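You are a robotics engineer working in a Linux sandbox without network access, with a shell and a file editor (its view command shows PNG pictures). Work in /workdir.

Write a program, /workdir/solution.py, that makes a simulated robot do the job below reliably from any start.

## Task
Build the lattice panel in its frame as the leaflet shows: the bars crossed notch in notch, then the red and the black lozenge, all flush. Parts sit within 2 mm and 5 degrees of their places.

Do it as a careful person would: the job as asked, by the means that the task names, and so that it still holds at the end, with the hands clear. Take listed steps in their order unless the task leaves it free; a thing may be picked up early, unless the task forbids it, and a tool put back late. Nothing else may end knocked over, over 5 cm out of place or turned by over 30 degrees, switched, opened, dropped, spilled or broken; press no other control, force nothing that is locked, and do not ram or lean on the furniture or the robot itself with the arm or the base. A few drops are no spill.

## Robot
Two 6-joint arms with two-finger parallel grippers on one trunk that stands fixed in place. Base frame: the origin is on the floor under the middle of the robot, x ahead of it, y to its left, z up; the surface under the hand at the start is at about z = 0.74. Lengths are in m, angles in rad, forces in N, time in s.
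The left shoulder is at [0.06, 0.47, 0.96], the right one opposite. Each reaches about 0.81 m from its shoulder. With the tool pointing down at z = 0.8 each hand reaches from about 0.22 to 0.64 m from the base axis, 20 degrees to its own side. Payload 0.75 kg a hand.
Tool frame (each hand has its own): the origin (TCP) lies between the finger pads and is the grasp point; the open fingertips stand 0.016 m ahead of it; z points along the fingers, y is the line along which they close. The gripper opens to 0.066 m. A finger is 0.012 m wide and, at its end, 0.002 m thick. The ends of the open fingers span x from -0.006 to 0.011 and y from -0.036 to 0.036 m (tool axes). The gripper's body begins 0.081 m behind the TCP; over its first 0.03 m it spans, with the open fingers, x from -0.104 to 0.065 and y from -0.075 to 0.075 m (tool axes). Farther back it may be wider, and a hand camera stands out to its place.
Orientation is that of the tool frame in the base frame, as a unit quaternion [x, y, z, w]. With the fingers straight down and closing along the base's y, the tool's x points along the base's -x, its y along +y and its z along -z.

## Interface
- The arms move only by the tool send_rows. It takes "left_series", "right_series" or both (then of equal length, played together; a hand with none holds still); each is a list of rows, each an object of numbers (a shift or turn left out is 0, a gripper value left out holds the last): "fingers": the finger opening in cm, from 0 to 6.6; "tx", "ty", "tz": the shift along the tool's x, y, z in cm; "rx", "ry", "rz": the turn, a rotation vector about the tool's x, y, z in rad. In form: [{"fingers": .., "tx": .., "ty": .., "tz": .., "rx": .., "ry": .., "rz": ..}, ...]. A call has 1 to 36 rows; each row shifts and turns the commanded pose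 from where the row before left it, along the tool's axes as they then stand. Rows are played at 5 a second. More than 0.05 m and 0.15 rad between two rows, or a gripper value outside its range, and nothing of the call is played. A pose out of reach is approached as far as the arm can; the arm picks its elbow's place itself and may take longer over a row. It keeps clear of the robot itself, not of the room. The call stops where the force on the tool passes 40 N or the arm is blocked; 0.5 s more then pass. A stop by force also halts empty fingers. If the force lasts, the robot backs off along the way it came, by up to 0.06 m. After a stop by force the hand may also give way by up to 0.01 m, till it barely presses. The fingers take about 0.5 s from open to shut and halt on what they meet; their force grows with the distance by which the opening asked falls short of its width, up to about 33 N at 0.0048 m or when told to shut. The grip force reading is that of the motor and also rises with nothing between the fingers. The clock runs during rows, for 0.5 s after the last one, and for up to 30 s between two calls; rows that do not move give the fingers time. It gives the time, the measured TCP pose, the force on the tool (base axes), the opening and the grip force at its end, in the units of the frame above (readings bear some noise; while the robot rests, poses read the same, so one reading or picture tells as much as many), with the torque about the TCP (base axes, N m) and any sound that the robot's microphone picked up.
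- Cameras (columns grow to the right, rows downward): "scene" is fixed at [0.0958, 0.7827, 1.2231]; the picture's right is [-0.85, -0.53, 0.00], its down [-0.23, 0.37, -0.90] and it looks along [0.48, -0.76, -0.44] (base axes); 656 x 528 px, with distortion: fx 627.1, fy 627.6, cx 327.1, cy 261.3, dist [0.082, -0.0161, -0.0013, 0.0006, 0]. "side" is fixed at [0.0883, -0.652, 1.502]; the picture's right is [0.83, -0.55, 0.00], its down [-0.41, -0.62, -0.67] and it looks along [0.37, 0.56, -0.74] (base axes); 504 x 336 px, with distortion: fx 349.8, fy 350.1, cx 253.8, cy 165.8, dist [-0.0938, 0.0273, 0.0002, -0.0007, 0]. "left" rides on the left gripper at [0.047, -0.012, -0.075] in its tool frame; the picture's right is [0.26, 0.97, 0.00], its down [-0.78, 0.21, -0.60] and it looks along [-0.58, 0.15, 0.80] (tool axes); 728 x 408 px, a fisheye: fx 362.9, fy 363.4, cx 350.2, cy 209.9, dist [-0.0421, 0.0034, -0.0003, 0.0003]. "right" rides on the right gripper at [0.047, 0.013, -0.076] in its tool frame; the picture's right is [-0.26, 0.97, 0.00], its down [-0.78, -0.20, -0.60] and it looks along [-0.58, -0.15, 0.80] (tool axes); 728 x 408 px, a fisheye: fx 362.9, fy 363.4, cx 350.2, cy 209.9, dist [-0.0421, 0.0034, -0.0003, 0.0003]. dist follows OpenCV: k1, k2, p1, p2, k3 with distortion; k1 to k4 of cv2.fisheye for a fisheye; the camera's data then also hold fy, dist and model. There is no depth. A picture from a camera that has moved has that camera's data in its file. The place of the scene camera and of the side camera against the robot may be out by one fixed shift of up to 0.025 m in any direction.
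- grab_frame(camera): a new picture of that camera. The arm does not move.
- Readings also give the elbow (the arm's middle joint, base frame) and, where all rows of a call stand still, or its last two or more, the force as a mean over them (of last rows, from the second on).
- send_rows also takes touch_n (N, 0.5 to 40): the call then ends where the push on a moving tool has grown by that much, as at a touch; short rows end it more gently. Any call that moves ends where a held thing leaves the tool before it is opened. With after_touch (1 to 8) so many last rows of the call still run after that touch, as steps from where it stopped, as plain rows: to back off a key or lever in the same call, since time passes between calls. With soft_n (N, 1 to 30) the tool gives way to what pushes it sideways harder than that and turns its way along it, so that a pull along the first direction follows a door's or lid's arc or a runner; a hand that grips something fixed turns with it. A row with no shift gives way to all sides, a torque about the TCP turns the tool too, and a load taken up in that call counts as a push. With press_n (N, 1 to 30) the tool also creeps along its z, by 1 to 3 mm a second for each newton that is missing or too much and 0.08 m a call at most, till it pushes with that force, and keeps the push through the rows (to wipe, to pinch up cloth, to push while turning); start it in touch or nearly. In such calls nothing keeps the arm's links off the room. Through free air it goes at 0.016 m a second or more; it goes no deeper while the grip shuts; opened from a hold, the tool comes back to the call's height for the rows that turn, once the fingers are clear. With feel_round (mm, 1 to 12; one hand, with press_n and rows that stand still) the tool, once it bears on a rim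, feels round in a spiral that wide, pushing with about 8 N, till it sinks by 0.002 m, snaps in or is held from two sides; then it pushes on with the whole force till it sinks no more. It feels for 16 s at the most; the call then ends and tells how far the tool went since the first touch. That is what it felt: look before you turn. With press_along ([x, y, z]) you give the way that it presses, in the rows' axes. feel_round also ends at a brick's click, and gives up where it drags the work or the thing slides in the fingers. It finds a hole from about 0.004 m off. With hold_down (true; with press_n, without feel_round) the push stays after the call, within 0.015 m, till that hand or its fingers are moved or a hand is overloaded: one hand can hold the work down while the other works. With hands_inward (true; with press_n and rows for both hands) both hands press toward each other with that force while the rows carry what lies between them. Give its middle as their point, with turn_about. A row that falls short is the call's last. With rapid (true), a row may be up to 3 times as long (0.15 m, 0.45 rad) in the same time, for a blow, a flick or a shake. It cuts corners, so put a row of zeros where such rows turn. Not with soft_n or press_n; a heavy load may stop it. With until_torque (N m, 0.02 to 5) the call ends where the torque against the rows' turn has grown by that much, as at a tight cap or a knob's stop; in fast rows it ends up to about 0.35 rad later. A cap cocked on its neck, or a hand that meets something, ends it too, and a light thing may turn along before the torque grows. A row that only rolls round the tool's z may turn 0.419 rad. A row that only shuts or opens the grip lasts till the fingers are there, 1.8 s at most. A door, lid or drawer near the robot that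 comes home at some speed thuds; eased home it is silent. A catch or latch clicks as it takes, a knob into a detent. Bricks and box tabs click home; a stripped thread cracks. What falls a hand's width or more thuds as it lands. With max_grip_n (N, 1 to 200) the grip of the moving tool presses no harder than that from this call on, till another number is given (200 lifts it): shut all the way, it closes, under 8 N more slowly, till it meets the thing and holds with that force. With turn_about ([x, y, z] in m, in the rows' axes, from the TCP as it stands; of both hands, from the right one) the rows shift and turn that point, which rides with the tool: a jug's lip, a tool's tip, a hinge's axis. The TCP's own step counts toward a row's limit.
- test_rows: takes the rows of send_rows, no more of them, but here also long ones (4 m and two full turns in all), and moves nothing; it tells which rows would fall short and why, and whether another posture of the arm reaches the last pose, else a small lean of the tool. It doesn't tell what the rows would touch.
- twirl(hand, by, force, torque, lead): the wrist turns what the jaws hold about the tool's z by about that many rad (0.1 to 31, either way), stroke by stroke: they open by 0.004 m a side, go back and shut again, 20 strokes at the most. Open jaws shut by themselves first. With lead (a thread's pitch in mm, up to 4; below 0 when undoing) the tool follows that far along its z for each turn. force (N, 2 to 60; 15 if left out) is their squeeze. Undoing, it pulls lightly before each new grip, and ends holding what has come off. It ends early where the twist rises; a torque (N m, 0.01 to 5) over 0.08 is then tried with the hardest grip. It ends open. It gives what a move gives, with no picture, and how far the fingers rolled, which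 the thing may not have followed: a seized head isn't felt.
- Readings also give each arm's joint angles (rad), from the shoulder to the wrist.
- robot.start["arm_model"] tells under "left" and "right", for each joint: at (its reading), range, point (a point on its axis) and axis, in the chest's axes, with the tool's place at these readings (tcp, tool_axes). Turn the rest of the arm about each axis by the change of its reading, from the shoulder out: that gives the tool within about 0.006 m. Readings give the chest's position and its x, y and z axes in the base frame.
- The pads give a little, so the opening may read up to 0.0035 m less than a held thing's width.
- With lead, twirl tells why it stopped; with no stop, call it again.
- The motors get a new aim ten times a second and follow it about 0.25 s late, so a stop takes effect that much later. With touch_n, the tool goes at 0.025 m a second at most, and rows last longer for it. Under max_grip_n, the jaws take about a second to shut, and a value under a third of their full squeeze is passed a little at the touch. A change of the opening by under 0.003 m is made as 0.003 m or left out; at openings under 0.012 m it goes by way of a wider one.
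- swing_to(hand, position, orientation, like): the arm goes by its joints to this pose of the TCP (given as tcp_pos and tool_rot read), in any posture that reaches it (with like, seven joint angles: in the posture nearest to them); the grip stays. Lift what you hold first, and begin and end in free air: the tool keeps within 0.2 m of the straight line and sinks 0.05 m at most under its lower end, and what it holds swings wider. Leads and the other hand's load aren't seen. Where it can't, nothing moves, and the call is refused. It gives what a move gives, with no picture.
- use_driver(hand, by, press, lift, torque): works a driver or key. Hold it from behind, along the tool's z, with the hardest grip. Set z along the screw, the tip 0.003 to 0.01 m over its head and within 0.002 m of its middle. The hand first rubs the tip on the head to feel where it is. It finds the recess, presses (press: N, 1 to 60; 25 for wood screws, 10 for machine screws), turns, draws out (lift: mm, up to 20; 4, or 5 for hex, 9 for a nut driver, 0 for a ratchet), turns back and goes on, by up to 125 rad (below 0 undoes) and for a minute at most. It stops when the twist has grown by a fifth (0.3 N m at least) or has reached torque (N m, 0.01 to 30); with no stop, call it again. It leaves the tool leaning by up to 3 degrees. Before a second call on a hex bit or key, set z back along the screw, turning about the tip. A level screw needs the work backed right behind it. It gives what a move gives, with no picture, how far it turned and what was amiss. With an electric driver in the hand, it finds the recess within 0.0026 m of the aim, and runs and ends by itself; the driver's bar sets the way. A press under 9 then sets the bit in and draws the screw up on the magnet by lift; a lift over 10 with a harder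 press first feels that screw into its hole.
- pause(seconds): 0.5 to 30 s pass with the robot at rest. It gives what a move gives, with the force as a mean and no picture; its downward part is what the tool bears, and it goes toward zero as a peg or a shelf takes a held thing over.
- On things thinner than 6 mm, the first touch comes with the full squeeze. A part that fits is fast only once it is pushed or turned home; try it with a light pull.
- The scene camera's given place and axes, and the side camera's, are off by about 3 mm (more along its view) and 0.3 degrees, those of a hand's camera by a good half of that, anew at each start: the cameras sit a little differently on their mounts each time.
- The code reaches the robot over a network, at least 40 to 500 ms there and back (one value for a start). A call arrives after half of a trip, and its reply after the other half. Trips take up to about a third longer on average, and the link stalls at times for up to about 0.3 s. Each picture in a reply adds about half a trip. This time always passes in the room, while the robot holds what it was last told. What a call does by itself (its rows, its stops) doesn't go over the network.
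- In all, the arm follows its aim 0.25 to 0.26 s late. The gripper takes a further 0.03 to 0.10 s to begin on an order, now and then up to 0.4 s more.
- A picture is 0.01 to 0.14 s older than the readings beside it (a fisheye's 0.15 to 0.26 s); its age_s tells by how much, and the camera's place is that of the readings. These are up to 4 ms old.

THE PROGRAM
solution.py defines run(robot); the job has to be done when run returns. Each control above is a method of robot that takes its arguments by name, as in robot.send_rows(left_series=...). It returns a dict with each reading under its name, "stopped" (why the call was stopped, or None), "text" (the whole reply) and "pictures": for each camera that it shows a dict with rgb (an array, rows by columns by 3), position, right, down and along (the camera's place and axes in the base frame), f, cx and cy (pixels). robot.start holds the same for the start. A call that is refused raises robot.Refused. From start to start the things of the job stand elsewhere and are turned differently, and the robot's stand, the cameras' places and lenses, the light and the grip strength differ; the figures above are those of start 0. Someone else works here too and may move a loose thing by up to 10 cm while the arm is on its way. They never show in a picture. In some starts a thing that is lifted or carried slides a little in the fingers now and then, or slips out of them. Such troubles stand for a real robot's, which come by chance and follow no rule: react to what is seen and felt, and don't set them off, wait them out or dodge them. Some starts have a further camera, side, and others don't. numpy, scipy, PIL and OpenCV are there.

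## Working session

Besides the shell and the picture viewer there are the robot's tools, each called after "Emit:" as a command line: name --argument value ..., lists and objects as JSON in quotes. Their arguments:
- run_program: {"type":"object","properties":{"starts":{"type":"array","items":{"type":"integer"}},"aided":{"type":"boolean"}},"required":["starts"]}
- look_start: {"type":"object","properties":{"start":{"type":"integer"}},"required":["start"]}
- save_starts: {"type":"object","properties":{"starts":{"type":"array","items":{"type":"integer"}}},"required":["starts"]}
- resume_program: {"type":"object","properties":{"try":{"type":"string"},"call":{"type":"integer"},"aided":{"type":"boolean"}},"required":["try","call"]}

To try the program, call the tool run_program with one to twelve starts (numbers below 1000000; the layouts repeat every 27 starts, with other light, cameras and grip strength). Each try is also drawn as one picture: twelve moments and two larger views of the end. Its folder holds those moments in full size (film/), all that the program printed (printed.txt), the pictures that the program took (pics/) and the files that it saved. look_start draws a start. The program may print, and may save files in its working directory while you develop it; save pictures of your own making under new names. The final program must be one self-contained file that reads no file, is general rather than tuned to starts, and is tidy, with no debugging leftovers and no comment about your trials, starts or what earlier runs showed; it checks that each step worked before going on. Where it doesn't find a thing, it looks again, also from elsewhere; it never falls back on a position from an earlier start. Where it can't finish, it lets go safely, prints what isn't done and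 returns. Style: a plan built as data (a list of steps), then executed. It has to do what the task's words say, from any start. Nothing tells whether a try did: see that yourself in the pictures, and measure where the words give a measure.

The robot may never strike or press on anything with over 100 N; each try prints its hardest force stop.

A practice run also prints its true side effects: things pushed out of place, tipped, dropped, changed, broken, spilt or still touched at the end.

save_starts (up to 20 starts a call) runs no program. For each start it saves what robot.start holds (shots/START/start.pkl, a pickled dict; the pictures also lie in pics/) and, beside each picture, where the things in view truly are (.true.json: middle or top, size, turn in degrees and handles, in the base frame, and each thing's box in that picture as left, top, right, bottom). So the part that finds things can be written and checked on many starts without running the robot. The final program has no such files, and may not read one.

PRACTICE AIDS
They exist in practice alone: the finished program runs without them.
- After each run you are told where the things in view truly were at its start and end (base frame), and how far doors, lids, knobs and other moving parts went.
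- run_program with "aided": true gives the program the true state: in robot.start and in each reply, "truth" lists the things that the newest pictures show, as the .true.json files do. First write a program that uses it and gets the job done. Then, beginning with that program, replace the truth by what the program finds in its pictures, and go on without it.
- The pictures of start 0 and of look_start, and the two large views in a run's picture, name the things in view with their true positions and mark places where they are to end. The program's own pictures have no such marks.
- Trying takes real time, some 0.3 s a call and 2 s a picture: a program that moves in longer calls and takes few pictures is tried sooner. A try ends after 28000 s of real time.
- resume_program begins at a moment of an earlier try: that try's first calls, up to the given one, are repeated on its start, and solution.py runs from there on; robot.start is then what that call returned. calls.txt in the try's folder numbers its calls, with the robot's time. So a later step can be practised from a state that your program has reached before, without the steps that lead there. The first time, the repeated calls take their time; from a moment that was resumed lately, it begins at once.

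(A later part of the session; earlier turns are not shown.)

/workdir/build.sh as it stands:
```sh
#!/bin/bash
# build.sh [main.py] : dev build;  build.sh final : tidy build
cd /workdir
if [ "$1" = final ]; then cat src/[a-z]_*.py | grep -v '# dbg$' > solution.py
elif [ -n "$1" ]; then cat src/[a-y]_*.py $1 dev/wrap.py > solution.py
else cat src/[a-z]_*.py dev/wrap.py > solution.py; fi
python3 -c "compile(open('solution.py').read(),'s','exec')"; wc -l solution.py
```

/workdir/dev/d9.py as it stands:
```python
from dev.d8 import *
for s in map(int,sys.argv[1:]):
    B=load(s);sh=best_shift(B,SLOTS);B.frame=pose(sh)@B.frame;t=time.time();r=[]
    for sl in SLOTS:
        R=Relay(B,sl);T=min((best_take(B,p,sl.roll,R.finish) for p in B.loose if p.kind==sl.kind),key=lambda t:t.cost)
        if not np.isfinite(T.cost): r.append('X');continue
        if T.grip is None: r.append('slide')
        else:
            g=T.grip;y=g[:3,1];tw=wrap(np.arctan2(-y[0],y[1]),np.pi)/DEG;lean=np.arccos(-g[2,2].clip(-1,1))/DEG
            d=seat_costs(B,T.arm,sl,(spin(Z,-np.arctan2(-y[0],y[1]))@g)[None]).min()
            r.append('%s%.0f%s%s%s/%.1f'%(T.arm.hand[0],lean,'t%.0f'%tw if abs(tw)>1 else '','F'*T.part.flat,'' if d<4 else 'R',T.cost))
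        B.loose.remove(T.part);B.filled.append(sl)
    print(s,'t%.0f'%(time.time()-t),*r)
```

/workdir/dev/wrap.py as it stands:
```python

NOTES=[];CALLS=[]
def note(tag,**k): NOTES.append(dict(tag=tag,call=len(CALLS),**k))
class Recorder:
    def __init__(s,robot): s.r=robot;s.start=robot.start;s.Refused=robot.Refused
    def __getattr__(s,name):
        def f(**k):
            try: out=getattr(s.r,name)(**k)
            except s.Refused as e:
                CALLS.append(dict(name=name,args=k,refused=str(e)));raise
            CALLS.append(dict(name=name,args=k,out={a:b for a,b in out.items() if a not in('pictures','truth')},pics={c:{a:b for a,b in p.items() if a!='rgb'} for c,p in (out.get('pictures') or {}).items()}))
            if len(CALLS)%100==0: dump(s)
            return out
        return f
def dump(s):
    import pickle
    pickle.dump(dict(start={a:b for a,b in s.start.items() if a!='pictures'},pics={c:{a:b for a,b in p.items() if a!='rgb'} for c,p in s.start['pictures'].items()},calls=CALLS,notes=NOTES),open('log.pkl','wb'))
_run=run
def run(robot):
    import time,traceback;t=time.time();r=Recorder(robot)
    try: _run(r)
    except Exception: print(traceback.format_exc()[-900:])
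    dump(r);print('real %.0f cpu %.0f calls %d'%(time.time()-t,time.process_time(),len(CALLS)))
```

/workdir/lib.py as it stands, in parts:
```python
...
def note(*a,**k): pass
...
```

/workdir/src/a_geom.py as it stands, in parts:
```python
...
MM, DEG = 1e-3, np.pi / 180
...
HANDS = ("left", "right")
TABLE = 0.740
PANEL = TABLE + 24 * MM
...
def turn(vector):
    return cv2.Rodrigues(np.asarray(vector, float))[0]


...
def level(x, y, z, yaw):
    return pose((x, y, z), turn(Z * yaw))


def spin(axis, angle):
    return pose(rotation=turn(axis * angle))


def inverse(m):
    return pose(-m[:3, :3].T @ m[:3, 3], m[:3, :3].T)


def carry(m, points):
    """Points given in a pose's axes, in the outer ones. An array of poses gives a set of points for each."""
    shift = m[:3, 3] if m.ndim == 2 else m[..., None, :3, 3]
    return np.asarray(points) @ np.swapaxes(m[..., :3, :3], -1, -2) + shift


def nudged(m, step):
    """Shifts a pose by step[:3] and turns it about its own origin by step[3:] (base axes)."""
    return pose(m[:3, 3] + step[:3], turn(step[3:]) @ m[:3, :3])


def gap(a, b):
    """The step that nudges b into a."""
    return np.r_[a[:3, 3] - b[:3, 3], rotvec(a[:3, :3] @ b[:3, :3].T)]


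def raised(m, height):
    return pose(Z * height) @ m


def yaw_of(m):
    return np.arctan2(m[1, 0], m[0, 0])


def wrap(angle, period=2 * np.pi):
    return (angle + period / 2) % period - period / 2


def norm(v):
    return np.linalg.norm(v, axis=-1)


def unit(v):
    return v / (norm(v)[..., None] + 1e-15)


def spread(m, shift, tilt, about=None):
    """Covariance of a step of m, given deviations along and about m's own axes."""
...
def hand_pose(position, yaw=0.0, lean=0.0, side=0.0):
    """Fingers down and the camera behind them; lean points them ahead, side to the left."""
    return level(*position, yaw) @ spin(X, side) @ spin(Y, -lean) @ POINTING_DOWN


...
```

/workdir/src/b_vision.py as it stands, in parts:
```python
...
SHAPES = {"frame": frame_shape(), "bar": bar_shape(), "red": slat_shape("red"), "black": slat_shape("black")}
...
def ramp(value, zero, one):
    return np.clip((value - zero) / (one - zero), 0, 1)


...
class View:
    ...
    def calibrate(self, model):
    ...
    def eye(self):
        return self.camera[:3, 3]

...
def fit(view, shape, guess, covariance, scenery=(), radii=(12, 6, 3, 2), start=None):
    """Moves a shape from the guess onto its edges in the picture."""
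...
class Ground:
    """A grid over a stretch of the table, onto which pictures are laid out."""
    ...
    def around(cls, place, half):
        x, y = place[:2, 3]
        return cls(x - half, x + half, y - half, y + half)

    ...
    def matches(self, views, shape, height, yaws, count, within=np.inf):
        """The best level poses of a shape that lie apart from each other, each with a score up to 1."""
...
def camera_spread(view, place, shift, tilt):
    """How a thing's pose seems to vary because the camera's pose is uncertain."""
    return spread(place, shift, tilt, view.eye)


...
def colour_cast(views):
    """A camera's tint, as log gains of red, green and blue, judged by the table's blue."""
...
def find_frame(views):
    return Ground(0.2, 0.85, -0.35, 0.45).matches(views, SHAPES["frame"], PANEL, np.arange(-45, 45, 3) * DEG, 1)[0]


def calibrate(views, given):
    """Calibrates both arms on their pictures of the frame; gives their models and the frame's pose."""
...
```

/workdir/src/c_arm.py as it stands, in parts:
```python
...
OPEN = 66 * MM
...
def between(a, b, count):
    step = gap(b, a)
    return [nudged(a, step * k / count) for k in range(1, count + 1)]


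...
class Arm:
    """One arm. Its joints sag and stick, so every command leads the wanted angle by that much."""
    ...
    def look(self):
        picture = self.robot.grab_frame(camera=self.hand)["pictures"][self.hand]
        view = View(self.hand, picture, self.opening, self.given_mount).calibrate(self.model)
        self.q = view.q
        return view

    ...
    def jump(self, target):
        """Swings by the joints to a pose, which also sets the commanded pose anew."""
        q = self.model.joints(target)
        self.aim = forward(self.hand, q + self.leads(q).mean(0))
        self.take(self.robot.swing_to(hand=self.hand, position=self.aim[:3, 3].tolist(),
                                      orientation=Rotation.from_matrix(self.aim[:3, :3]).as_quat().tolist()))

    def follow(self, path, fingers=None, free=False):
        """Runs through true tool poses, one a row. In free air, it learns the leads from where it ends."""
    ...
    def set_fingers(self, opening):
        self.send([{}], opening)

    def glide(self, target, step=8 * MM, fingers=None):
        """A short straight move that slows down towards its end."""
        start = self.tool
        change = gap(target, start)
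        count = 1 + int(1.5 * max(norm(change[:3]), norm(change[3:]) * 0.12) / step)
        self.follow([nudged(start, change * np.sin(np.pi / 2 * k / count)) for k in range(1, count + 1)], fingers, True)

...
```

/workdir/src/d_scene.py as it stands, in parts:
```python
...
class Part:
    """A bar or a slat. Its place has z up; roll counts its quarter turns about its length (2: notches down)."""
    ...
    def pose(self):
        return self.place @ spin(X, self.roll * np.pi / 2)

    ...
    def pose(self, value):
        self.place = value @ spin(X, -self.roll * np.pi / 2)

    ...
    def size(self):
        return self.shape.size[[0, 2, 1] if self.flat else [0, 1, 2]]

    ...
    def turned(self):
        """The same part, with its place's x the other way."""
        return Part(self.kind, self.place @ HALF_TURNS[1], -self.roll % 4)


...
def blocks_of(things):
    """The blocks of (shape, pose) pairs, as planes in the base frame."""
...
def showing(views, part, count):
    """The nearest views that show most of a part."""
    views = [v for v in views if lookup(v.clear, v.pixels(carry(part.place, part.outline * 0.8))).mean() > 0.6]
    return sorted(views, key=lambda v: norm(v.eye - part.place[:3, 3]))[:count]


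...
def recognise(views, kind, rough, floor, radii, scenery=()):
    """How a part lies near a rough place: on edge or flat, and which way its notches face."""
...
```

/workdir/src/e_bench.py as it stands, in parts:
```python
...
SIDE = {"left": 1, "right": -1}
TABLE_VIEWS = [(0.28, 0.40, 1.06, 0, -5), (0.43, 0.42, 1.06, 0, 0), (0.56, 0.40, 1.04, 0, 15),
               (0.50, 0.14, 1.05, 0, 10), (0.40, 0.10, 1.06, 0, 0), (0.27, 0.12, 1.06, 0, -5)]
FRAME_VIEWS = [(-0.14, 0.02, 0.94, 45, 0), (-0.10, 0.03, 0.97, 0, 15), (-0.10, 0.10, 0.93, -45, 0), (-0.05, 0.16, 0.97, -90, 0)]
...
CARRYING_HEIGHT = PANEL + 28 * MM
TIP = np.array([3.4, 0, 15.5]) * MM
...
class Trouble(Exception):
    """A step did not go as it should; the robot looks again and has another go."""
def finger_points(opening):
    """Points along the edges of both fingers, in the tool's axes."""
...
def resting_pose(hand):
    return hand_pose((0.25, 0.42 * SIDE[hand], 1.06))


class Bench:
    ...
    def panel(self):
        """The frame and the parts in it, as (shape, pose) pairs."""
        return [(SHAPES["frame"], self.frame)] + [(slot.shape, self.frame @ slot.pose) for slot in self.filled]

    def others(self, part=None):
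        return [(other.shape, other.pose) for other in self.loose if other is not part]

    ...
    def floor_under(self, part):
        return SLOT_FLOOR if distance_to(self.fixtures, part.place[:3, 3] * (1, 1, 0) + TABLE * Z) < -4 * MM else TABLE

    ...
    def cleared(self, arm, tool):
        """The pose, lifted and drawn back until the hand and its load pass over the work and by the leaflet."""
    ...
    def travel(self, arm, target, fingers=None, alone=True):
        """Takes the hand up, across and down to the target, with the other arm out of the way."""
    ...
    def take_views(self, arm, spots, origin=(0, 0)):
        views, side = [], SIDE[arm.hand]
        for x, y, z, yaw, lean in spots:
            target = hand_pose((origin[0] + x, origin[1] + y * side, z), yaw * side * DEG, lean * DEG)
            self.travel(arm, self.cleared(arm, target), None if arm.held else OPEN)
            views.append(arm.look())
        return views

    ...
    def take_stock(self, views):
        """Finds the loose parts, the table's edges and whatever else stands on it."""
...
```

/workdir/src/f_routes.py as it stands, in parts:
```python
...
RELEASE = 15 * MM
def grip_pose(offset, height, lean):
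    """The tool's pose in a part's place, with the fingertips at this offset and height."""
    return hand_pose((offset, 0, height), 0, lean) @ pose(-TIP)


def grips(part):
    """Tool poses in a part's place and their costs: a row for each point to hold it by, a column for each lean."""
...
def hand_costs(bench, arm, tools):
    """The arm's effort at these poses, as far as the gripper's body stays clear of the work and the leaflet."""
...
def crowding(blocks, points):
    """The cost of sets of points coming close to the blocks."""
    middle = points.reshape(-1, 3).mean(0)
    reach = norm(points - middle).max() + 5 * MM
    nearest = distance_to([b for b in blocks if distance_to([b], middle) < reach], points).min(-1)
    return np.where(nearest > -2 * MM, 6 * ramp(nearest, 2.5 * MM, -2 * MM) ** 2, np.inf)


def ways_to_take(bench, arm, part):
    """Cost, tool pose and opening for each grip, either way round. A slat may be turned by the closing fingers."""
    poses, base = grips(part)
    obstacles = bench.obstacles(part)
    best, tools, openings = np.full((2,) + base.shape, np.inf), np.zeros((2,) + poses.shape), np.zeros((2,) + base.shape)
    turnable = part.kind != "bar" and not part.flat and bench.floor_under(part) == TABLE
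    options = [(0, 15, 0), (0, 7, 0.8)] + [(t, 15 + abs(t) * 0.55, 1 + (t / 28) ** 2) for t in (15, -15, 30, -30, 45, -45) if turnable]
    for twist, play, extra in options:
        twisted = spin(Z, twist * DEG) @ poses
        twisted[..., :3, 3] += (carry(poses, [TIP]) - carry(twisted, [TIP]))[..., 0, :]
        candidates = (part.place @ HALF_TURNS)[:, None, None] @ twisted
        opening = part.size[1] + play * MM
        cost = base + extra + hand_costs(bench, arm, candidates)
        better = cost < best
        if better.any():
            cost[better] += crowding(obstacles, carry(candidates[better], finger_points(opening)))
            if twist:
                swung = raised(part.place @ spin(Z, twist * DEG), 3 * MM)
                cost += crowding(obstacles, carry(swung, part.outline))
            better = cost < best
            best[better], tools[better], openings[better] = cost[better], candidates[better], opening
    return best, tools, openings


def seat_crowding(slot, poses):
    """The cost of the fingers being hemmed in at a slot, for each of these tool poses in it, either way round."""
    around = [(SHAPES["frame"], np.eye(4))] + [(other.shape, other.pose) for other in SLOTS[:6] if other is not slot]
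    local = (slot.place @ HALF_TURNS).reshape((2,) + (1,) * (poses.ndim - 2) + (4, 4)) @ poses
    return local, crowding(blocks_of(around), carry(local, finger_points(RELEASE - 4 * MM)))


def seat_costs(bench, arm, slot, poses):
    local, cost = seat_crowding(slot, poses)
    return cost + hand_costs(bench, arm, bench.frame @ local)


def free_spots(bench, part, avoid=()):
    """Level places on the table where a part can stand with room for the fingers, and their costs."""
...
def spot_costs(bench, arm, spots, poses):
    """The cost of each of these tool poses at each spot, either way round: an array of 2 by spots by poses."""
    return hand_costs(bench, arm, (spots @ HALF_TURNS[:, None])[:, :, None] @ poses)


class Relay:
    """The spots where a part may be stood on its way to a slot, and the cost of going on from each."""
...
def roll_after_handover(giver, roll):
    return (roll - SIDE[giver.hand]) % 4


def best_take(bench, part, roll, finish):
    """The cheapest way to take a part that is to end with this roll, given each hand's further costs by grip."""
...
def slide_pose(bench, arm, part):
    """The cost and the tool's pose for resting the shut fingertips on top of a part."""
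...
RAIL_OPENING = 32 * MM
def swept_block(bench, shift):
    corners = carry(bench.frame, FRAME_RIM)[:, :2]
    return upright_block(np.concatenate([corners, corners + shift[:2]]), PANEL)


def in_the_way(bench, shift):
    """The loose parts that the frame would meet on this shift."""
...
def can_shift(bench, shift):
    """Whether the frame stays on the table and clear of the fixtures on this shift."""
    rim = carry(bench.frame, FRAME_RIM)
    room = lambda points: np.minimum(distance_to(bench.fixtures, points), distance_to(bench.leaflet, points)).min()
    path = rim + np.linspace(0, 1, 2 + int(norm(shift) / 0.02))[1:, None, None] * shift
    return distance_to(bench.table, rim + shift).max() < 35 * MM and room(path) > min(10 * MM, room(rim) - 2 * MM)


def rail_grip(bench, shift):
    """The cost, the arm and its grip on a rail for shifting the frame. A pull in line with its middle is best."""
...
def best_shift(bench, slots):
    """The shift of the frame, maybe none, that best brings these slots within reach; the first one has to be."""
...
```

```bash
cd /workdir && python3 - <<'E'
p='src/f_routes.py';s=open(p).read()
a=s.index('def ways_to_take(');b=s.index('def seat_crowding(')
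s=s[:a]+'''def ways_to_take(bench, arm, part):
    """Cost, tool pose and opening for each grip, either way round.

    A slat that is hard to reach may be met askew: the closing fingers then turn and tip it into line.
    """
    poses, base = grips(part)
    obstacles = list(bench.obstacles(part)) + ([] if part.flat else [np.array([np.r_[Z, TABLE]])])
    best, tools, openings = np.full((2,) + base.shape, np.inf), np.zeros((2,) + poses.shape), np.zeros((2,) + base.shape)
    options = [(0, 0, 15, 0), (0, 0, 7, 0.8)]
    if part.kind != "bar" and not part.flat and bench.floor_under(part) == TABLE:
        options += [(twist, tip, 15 + abs(twist) * 0.55, 2 + (twist / 28) ** 2 + (tip / 14) ** 2)
                    for tip in (0, 14, -14, 27, -27) for twist in (0, 15, -15, 30, -30, 45, -45) if twist or tip]
    for twist, tip, play, extra in options:
        if extra > best.min() + 1:
            continue
        skew = spin(Z, twist * DEG) @ spin(X, tip * DEG)
        askew = skew @ poses
        askew[..., :3, 3] += (carry(poses, [TIP]) - carry(askew, [TIP]))[..., 0, :]
        candidates = (part.place @ HALF_TURNS)[:, None, None] @ askew
        opening = part.size[1] + play * MM
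        cost = base + extra + hand_costs(bench, arm, candidates)
        better = cost < best
        if better.any():
            cost[better] += crowding(obstacles, carry(candidates[better], finger_points(opening)))
            if twist:
                cost += min(6, crowding(obstacles, carry(raised(part.place @ spin(Z, twist * DEG), 3 * MM), part.outline)))
            better = cost < best
            best[better], tools[better], openings[better] = cost[better], candidates[better], opening
    return best, tools, openings


'''+s[b:]
s=s.replace('''    return local, crowding(blocks_of(around), carry(local, finger_points(RELEASE - 4 * MM)))''','''    steep = 8 * ramp(-poses[..., 2, 2], np.cos(36 * DEG), np.cos(44 * DEG))
    return local, steep + crowding(blocks_of(around), carry(local, finger_points(RELEASE - 4 * MM)))''')
s=s.replace('"""The cost of the fingers being hemmed in at a slot, for each of these tool poses in it, either way round."""','"""These tool poses on a part, as they lie in the frame either way round, and what they cost there."""')
open(p,'w').write(s)
E
cat > src/g_skills.py <<'E'


# ---------------------------------------------------------------- looking closely

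def planar(place, shift, yaw):
    return spread(place, (shift, shift, 1e-3), (1e-3, 1e-3, yaw))


def sight_frame(bench, view, held=None):
    """Updates the frame's place from a view; gives its pose as that view's arm has to take it."""
    shape, known = SHAPES["frame"], bench.frame
    scenery = bench.panel()[1:] + ([(held.shape, held.pose)] if held else [])
    for shift, yaw, radii in ((2, 0.7, (10, 5, 3, 2)), (10, 4, (28, 16, 8, 3, 2))):
        doubt, slack = planar(known, shift, yaw), camera_spread(view, known, 0.7, 0.15)
        found = fit(view, shape, known, doubt + slack, scenery, radii)
        note("frame", shape="frame", pose=found.pose, support=found.support, seen=found.seen, step=gap(found.pose, known))  # dbg
        if found.support > 0.6:
            bench.frame = nudged(known, doubt @ np.linalg.solve(doubt + slack, gap(found.pose, known)))
            return found.pose
    raise Trouble("the frame is not where it was")


def squared(place):
    """A held part's place in the tool's axes, as the two pads line it up."""
    axis = place[:3, 1] * np.sign(place[1, 1])
    out = pose(TIP) @ pose(rotation=turn(unit(np.cross(axis, Y)) * np.arccos(min(1.0, axis[1])))) @ pose(-TIP) @ place
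    out[1, 3] = 0
    return out


def sight_held(arm, view):
    """Measures how the part sits in the fingers; gives it in the base frame."""
    held = arm.held
    guess = view.tool @ squared(held.place)
    pinch = carry(view.tool, TIP)
    fits = []
    for slide, sink, pitch in [(0, 0, 0)] + list(itertools.product((0, 6, -6), (0, 4), (0, 10, -10, 22, -22)))[1:]:
        start = nudged(pose(pinch), np.r_[guess[:3, :3] @ (slide * MM, 0, -sink * MM), guess[:3, 1] * pitch * DEG]) @ pose(-pinch) @ guess
        doubt = spread(start, (2.5, 0.4, 1.5), (1, 2.5, 0.4), pinch)
        fits.append(fit(view, held.shape, held.at(start).pose, doubt, radii=(12, 6, 3, 2)))
        if fits[0].support > 0.7:
            break
    found = max(fits, key=lambda f: f.support - 0.1 * (f is not fits[0]))
    note("held", shape=held.kind, pose=found.pose, support=found.support, tries=len(fits), step=gap(inverse(guess) @ found.pose, held.at(np.eye(4)).pose))  # dbg
    if found.support > 0.4:
        held.pose = inverse(view.tool) @ found.pose
    return held.moved(view.tool)


def viewing_pose(part, grip):
    """Where the camera sees all of a part that is to be taken with this grip."""
    behind = part.size[0] / 2 + (carry(grip, TIP) @ grip[:3, 0] if part.kind == "bar" else 0) * -1
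    tool = part.place @ grip @ pose((behind - 15 * MM, 0, -0.045 - 0.17 * part.size[0]))
    return raised(tool, max(0.0, CARRYING_HEIGHT - carry(tool, TIP)[2]))


def sight_loose(bench, view, part):
    """Finds a loose part anew close by. Tells whether it lies as it was thought to."""
    yaws = yaw_of(part.place) + np.arange(-12, 13, 3) * DEG
    ground = Ground.around(part.place, part.size[0] / 2 + 0.04)
    score, rough = ground.matches([view], part.shape, part.place[2, 3] + part.size[2] / 2 - 2 * MM, yaws, 1, 12 * MM)[0]
    scenery = bench.panel() + bench.others(part)
    options = [recognise([view], part.kind, start, bench.floor_under(part), (14, 7, 3, 2), scenery) for start in (part.place, rough)]
    support, found = max(options, key=lambda option: option[0])
    step = gap(found.place, part.place)
    note("loose", shape=part.kind, pose=found.pose, support=support, score=score, step=step, roll=(part.roll, found.roll))  # dbg
    if support < 0.45:
        raise Trouble(f"a {NAMES[part.kind]} is not where it was")
    as_thought = found.roll == part.roll and norm(step[:3]) < 7 * MM and norm(step[3:]) < 7 * DEG
    part.place, part.roll = found.place, found.roll
    return as_thought


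def sight_slot(bench, view, frame, slot):
    """How well the view shows a part in the slot, and how far its higher end stands proud."""
    seat = frame @ slot.place
    scenery = [(SHAPES["frame"], frame)] + [(other.shape, frame @ other.pose) for other in bench.filled if other is not slot]
    radii = (3, 3, 2) if slot.kind == "bar" else (6, 3, 2)
    fits = [fit(view, slot.shape, slot.at(raised(seat, lift * MM)).pose, spread(seat, (0.4, 0.4, 1.5), (1, 0.7, 0.3)), scenery, radii)
            for lift in (0, 4, 10)]
    found = max(fits, key=lambda f: f.support - 0.08 * (f is not fits[0]))
    ends = carry(inverse(seat) @ found.pose, np.outer((-0.5, 0.5), X * slot.size[0]))[:, 2]
    note("slot", shape=slot.kind, pose=found.pose, support=[f.support for f in fits], seen=found.seen, ends=ends, slot=SLOTS.index(slot))  # dbg
    return found.support, ends.max()


# ---------------------------------------------------------------- handling parts

NAMES = {"bar": "bar", "red": "red slat", "black": "black slat"}


def check_hold(arm):
    if arm.opening < arm.held.size[1] - 3.5 * MM or arm.opening > arm.held.size[1] + 2 * MM:
        raise Trouble(f"the {arm.hand} hand has no proper hold of the {NAMES[arm.held.kind]}")


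def close_on(arm, part):
    """Shuts the fingers on a part and notes how it sits in them."""
    held = part.at(squared(inverse(arm.tool) @ part.place))
    arm.held = held if held.place[0, 0] < 0 else held.turned()
    arm.set_fingers(0)
    check_hold(arm)


def let_go(arm, play=8 * MM):
    """Eases off any push, then opens a little. Gives the part where it was left."""
    arm.glide(arm.tool)
    part = arm.held.moved(arm.tool)
    arm.held = None
    arm.set_fingers(part.size[1] + play)
    return part


def pick(bench, take):
    """Takes a loose part. Tells whether it did; a part that lies otherwise than thought needs a new choice."""
    arm, part = take.arm, take.part
    note("pick", hand=arm.hand, kind=part.kind, place=part.place, grip=take.grip, cost=take.cost, opening=take.opening)  # dbg
    bench.travel(arm, viewing_pose(part, take.grip), OPEN)
    if not sight_loose(bench, arm.look(), part):
        return False
    target = part.place @ take.grip
    arm.glide(raised(target, 16 * MM), 20 * MM, take.opening)
    arm.glide(target, 6 * MM)
    note("reach", miss=gap(inverse(part.place) @ arm.tool, take.grip))  # dbg
    if norm(gap(arm.tool, target)[:3]) > 2.5 * MM:
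        arm.glide(target, 3 * MM)
    if arm.tool[2, 3] - target[2, 3] > 4 * MM:
        raise Trouble(f"the fingers came down on something by the {NAMES[part.kind]}")
    bench.loose.remove(part)
    close_on(arm, part)
    arm.glide(raised(arm.tool, 14 * MM), 8 * MM)
    check_hold(arm)
    return True


def hover(bench, arm, place):
    """Brings the held part just over a place and measures how it sits in the fingers."""
    height = CARRYING_HEIGHT - 12 * MM + arm.held.size[2] / 2 - place[2, 3]
    bench.travel(arm, raised(place, height) @ inverse(arm.held.place))
    check_hold(arm)
    view = arm.look()
    return view, sight_held(arm, view)


def set_down(bench, arm, spots, costs):
    """Stands the held part on the best of these spots."""
    costs = costs + spot_costs(bench, arm, spots, inverse(arm.held.place)[None])[..., 0]
    if not np.isfinite(costs).any():
        raise Trouble("there is no room to put the part down")
    way, index = np.unravel_index(costs.argmin(), costs.shape)
    spot = spots[index] @ HALF_TURNS[way]
    note("set_down", hand=arm.hand, spot=spot)  # dbg
    hover(bench, arm, spot)
    at = lambda height: raised(spot, height * MM) @ inverse(arm.held.place)
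    arm.glide(at(5), 14 * MM)
    arm.follow([at(height) for height in (2, -1, -4)])
    check_hold(arm)
    part = let_go(arm, 14 * MM)
    note("left", miss=gap(inverse(spot) @ part.place, np.eye(4)))  # dbg
    part.place = level(*part.place[:2, 3], spot[2, 3], yaw_of(part.place))
    bench.loose.append(part)
    arm.glide(raised(arm.tool, 16 * MM), 8 * MM)
    return part


def work_in(arm, seat):
    """Lowers the held part into its seat, circling where it catches. Tells whether it went home."""
    def at(x, y, z, yaw=0.0):
        return seat @ level(x * MM, y * MM, z * MM, yaw * DEG) @ inverse(arm.held.place)

    def height():
        note("height", at=gap(inverse(seat) @ arm.tool @ arm.held.place, np.eye(4)))  # dbg
        check_hold(arm)
        return (inverse(seat) @ arm.tool @ arm.held.place)[2, 3] / MM

    arm.glide(at(0, 0, 23.5), 5 * MM)
    miss = gap(arm.tool, at(0, 0, 23.5))
    if norm(miss[:2]) > 1.3 * MM:
        arm.glide(at(0, 0, 23), 3 * MM)
    height()  # dbg
    for heights, through in (((21, 18, 15, 12), 16.5), ((8, 4, 0, -3, -6), 4)):
        arm.follow([at(0, 0, z) for z in heights])
        for attempt in range(4):
            if (now := height()) < through:
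                break
            if attempt == 3:
                return False
            radii = np.r_[np.linspace(0.5, 1, 6), np.linspace(1, 0, 6)] * (2 + 0.6 * attempt)
            arm.follow([at(r * np.cos(t), r * np.sin(t), now - 7 - 2 * attempt, 0.4 * r * np.sin(0.6 * t))
                        for t, r in zip(np.arange(12) * 1.05 + 2 * attempt, radii)])
    arm.follow([at(0, 0, z) for z in (-11, -16)])
    return height() < 3


def insert(bench, arm, slot):
    """Fits the held part into its slot. Tells whether it did; if not, the part is still in the hand."""
    for attempt in range(3):
        costs = seat_costs(bench, arm, slot, inverse(arm.held.place)[None])[:, 0]
        if not np.isfinite(costs.min()):
            return False
        seat = slot.place @ HALF_TURNS[costs.argmin()]
        note("insert", hand=arm.hand, slot=SLOTS.index(slot), cost=costs.min(), held=arm.held.place)  # dbg
        view, held = hover(bench, arm, bench.frame @ seat)
        frame = sight_frame(bench, view, held)
        if np.isfinite(seat_costs(bench, arm, slot, inverse(arm.held.place)[None]).min()) and work_in(arm, frame @ seat):
            break
        arm.glide(raised(arm.tool, 24 * MM), 6 * MM)
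    else:
        return False
    grip = inverse(let_go(arm).place) @ arm.tool
    bench.filled.append(slot)
    arm.glide(raised(arm.tool, 18 * MM), 8 * MM)
    bench.travel(arm, bench.cleared(arm, viewing_pose(slot.at(bench.frame @ seat), grip)), OPEN)
    view = arm.look()
    sight_slot(bench, view, sight_frame(bench, view), slot)
    return True


def hand_over(bench, giver):
    """Passes a part that lay flat to the other hand, which takes it by its faces. Gives that arm."""
    side = SIDE[giver.hand]
    taker = bench.arms["right" if side > 0 else "left"]
    upright = spin(X, side * np.pi / 2)
    place = level(0.36, 0, 0.86, 0) @ spin(X, -side * 45 * DEG)
    bench.travel(giver, place @ inverse(giver.held.place))
    check_hold(giver)
    held = sight_held(giver, giver.look())
    part = Part(held.kind, held.place @ upright, roll_after_handover(giver, held.roll))
    grip = grip_pose((29 if part.kind == "bar" else 14) * MM, 0, -10 * DEG)
    bench.travel(taker, part.place @ grip @ pose((10 * MM, 0, -50 * MM)), 30 * MM, alone=False)
    view = taker.look()
    found = fit(view, part.shape, part.pose, spread(part.place, 2, 1.5), radii=(20, 10, 5, 3, 2))
    note("offered", shape=part.kind, pose=found.pose, support=found.support, step=gap(found.pose, part.pose))  # dbg
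    if found.support > 0.4:
        part.pose = found.pose
    taker.glide(part.place @ grip @ pose(-14 * MM * Z), 14 * MM)
    taker.glide(part.place @ grip, 5 * MM)
    note("reach", miss=gap(inverse(part.place) @ taker.tool, grip))  # dbg
    close_on(taker, part)
    let_go(giver, 16 * MM)
    giver.glide(giver.tool @ pose(-50 * MM * Z), 12 * MM)
    check_hold(taker)
    sight_held(taker, taker.look())
    return taker


def slide_clear(bench, arm, part):
    """Draws a flat part out into the open under a fingertip, so that there is room to grip it."""
    tool = slide_pose(bench, arm, part)[1]
    bench.travel(arm, viewing_pose(part, inverse(part.place) @ tool), OPEN)
    if not sight_loose(bench, arm.look(), part):
        return
    outline = carry(part.place, part.outline * (1, 1, 0))
    start = bench.room(outline, part).min()
    options = []
    for length, angle in itertools.product((15, 30, 45), np.arange(0, 360, 20) * DEG):
        shift = turn(Z * angle) @ X * length * MM
        room = bench.room(outline + np.linspace(0.2, 1, 5)[:, None, None] * shift, part).min(1)
        options.append((min(room[-1], 25 * MM) - 0.1 * norm(shift) - (room.min() < min(start, 3 * MM)), shift))
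    shift = max(options, key=lambda option: option[0])[1]
    tool = slide_pose(bench, arm, part)[1]
    note("slide", shift=shift, place=part.place)  # dbg
    arm.glide(raised(tool, 10 * MM), 16 * MM, 0)
    arm.follow([raised(tool, -depth * MM) for depth in (-6, -2, 2, 6, 9)])
    arm.follow(between(raised(tool, -9 * MM), pose(shift) @ raised(tool, -9 * MM), 2 + int(norm(shift) / (4 * MM))))
    part.place = pose((arm.tool - tool)[:3, 3] * (1, 1, 0)) @ part.place
    arm.glide(raised(arm.tool, 20 * MM), 6 * MM)


def drag_frame(bench, shift):
    """Shifts the frame over the table by one of its rails."""
    cost, arm, grip = rail_grip(bench, shift)
    if not np.isfinite(cost):
        raise Trouble("no rail of the frame can be gripped")
    note("drag", hand=arm.hand, shift=shift, grip=grip, frame=bench.frame)  # dbg
    bench.travel(arm, raised(bench.frame @ grip, 60 * MM), OPEN)
    target = sight_frame(bench, arm.look()) @ grip
    arm.glide(raised(target, 18 * MM), 20 * MM, RAIL_OPENING)
    arm.glide(target, 6 * MM)
    arm.set_fingers(0)
    if not 14 * MM < arm.opening < 23 * MM:
        raise Trouble("the hand missed the frame's rail")
    start = arm.tool
    goal = pose(shift) @ start
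    arm.glide(goal, 8 * MM, free=False)
    lag = gap(goal, arm.tool)[:3].clip(-8 * MM, 8 * MM) * (1, 1, 0)
    arm.follow([pose(lag * 0.5) @ goal, pose(lag * 0.8) @ goal])
    arm.glide(arm.tool)
    moved = arm.tool @ inverse(start) @ bench.frame
    bench.frame = level(*moved[:2, 3], PANEL, yaw_of(moved))
    note("dragged", lag=lag, miss=gap(arm.tool, goal))  # dbg
    arm.set_fingers(RAIL_OPENING)
    arm.glide(raised(arm.tool, 18 * MM), 8 * MM)
    bench.travel(arm, bench.cleared(arm, hand_pose(bench.frame[:3, 3] + (-0.1, 0.03 * SIDE[arm.hand], 0.16))), OPEN)
    sight_frame(bench, arm.look())
E
cat > src/z_main.py <<'E'


# ---------------------------------------------------------------- the steps

def look_over(bench):
    """Photographs the table, calibrates both arms on the frame and takes stock."""
    views = []
    for hand in ("right", "left"):
        bench.arms[hand].jump(resting_pose(hand))
    for arm in bench.arms.values():
        own = bench.take_views(arm, TABLE_VIEWS)
        arm.model.cast = colour_cast(own)
        views += [view.calibrate(arm.model) for view in own]
        views += bench.take_views(arm, FRAME_VIEWS, find_frame(views)[1][:2, 3])
    models, bench.frame, sightings = calibrate(views, {hand: arm.model for hand, arm in bench.arms.items()})
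    for hand, arm in bench.arms.items():
        arm.model = models[hand]
    note("cal", models={h: vars(models[h]) for h in HANDS}, frame=bench.frame, n=len(sightings))  # dbg
    bench.home = bench.frame
    bench.take_stock(views)


def look_again(bench):
    """Finds the frame and the loose parts anew."""
    views = [view for arm in bench.arms.values() for view in bench.take_views(arm, TABLE_VIEWS)]
    rough = find_frame(views)[1]
    rough = level(*rough[:3, 3], yaw_of(bench.frame) + wrap(yaw_of(rough) - yaw_of(bench.frame), np.pi / 2))
    if norm(gap(rough, bench.frame)[:2]) > 20 * MM:
        bench.home = nudged(bench.home, gap(rough, bench.frame))
    bench.frame = rough
    for view in showing(views, Part("frame", rough), 3):
        sight_frame(bench, view)
    bench.take_stock(views)


def get_hold(bench, choose):
    """Gets a part into a hand, held by its faces, by the way that choose() names; gives that arm."""
    for _ in range(6):
        take = choose()
        if take is None or not np.isfinite(take.cost):
            raise Trouble("no such part is in sight and within reach")
        if take.grip is None:
            slide_clear(bench, take.arm, take.part)
        elif pick(bench, take):
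            return hand_over(bench, take.arm) if take.arm.held.flat else take.arm
    raise Trouble("the part cannot be taken")


def move_frame(bench, shift):
    """Stands aside what is in the way, then shifts the frame."""
    for part in in_the_way(bench, shift):
        arm = get_hold(bench, lambda: best_take(bench, part, 0 if part.flat else part.roll, lambda hand: 0))
        spots, costs = free_spots(bench, arm.held, [swept_block(bench, shift)])
        set_down(bench, arm, spots, costs + 3 * norm(spots[:, :2, 3] - bench.frame[:2, 3] - shift[:2]))
    drag_frame(bench, shift)


def bring_within_reach(bench, slots):
    shift = best_shift(bench, slots)
    if shift.any():
        move_frame(bench, shift)


def fill(bench, slot):
    """Fetches a part for the slot and fits it, standing it down for a new grip or the other hand where that helps."""
    if slot not in bench.filled and not np.isfinite([seat_costs(bench, arm, slot, grips(slot)[0]).min() for arm in bench.arms.values()]).any():
        bring_within_reach(bench, [slot] + [other for other in SLOTS if other is not slot and other not in bench.filled])
    for _ in range(4):
        if slot in bench.filled:
            return
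        relay = Relay(bench, slot)
        arm = get_hold(bench, lambda: min((best_take(bench, part, slot.roll, relay.finish) for part in bench.loose if part.kind == slot.kind),
                                          key=lambda take: take.cost, default=None))
        grip = inverse(arm.held.place)[None]
        by_spot = (relay.onward + spot_costs(bench, arm, relay.spots, grip)[..., 0]).min(initial=np.inf)
        if seat_costs(bench, arm, slot, grip).min() > by_spot + 1 or not insert(bench, arm, slot):
            relay = Relay(bench, slot)
            set_down(bench, arm, relay.spots, relay.onward)
    if slot not in bench.filled:
        raise Trouble("the part does not go in")


def put_frame_back(bench):
    shift = gap(bench.home, bench.frame)[:3] * (1, 1, 0)
    if norm(shift) > 25 * MM:
        shares = [share for share in np.arange(0.9, 0.1, -0.1) if can_shift(bench, share * shift)]
        if shares:
            move_frame(bench, shift * shares[0])


def withdraw(bench):
    for arm in bench.arms.values():
        bench.travel(arm, resting_pose(arm.hand), OPEN, alone=False)


def free_hands(bench):
    """Puts down whatever a hand still holds and lifts both clear."""
    for arm in bench.arms.values():
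        if arm.held is not None and arm.opening < 3 * MM:
            arm.held = None
        if arm.held is None:
            arm.set_fingers(max(arm.opening + 8 * MM, RELEASE) if arm.opening < 40 * MM else OPEN)
        if arm.tool[2, 3] < 0.85:
            arm.glide(raised(arm.tool, 45 * MM))
        arm.jump(bench.cleared(arm, raised(arm.tool, 10 * MM)))
        if arm.held is not None:
            spots, costs = free_spots(bench, arm.held)
            set_down(bench, arm, spots, costs + 3 * norm(spots[:, :2, 3] - arm.tool[:2, 3]))


@dataclass
class Step:
    text: str
    action: object
    arguments: tuple = ()


def slot_name(slot):
    name = ("lower bar", "", "upper bar")[slot.roll] if slot.kind == "bar" else NAMES[slot.kind]
    return f"{name} {[other for other in SLOTS if (other.kind, other.roll) == (slot.kind, slot.roll)].index(slot) + 1}"


PLAN = [Step("look over the table", look_over),
        Step("bring the frame within reach", bring_within_reach, (SLOTS,)),
        *[Step(f"fit {slot_name(slot)}", fill, (slot,)) for slot in SLOTS],
        Step("put the frame back", put_frame_back),
        Step("take the hands away", withdraw)]


def attempt(bench, step, tries=4):
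    """Does a step; after any trouble it frees the hands, looks again and has another go."""
    for count in range(tries):
        try:
            if count:
                free_hands(bench)
                look_again(bench)
            note("step", text=step.text)  # dbg
            step.action(bench, *step.arguments)
            return True
        except Trouble as trouble:
            print(f"{step.text}: {trouble}")
            note("trouble", text=str(trouble))  # dbg
    return False


def run(robot):
    bench = Bench({hand: Arm(robot, hand) for hand in HANDS})
    for index, step in enumerate(PLAN):
        if not attempt(bench, step):
            free_hands(bench)
            withdraw(bench)
            print("Not done: " + ", ".join(left.text for left in PLAN[index:-1]))
            return
    print("The panel is built.")
E
python3 - <<'E'
p='/workdir/src/c_arm.py';s=open(p).read()
s=s.replace("def glide(self, target, step=8 * MM, fingers=None):","def glide(self, target, step=8 * MM, fingers=None, free=True):").replace("for k in range(1, count + 1)], fingers, True)","for k in range(1, count + 1)], fingers, free)")
open(p,'w').write(s)
E
./r dev/d9.py 3 5 9 26 && ./build.sh
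```

```text
3 t15 l0/0.1 l0/0.1 l0/0.1 l0/0.0 l0/0.0 l0/0.0 r0R/3.6 r5R/3.7 r20/0.4 r37t30R/5.7 l25/0.9 r0R/3.1 r0/0.1 r5/0.3 r30/1.1 r10/0.1 r30R/4.4 r20/8.4
5 t10 l0/0.1 l0/0.1 l0/0.1 l0/0.0 l0/0.0 l0/0.0 r0R/2.6 r0R/2.6 r0R/2.7 r5R/3.2 l0/0.1 l20/0.5 l25/1.2 r0R/2.5 l30/1.7 r30/1.3 r0R/2.6 r29R/8.6
9 t12 l0/0.0 l0/0.0 l0/0.0 l0/0.0 l0/0.0 l0/0.0 l35/3.7 r0R/4.1 r25/0.6 r28/4.3 l15/0.5 l25/2.8 r0/0.2 r5/0.4 r35/1.8 r10/0.4 r0R/3.4 r15/1.2
26 t10 l20/0.4 l5/0.2 l10/0.2 l35/2.3 l10/0.1 l0/0.0 r40R/8.1 r0/0.1 r10/0.1 r33t-15/5.2 r40R/7.7 r40R/7.9 r0/0.1 r0/0.1 r20/0.4 r0/0.0 r28t15/3.9 r40t-30R/9.1
1678 solution.py
```

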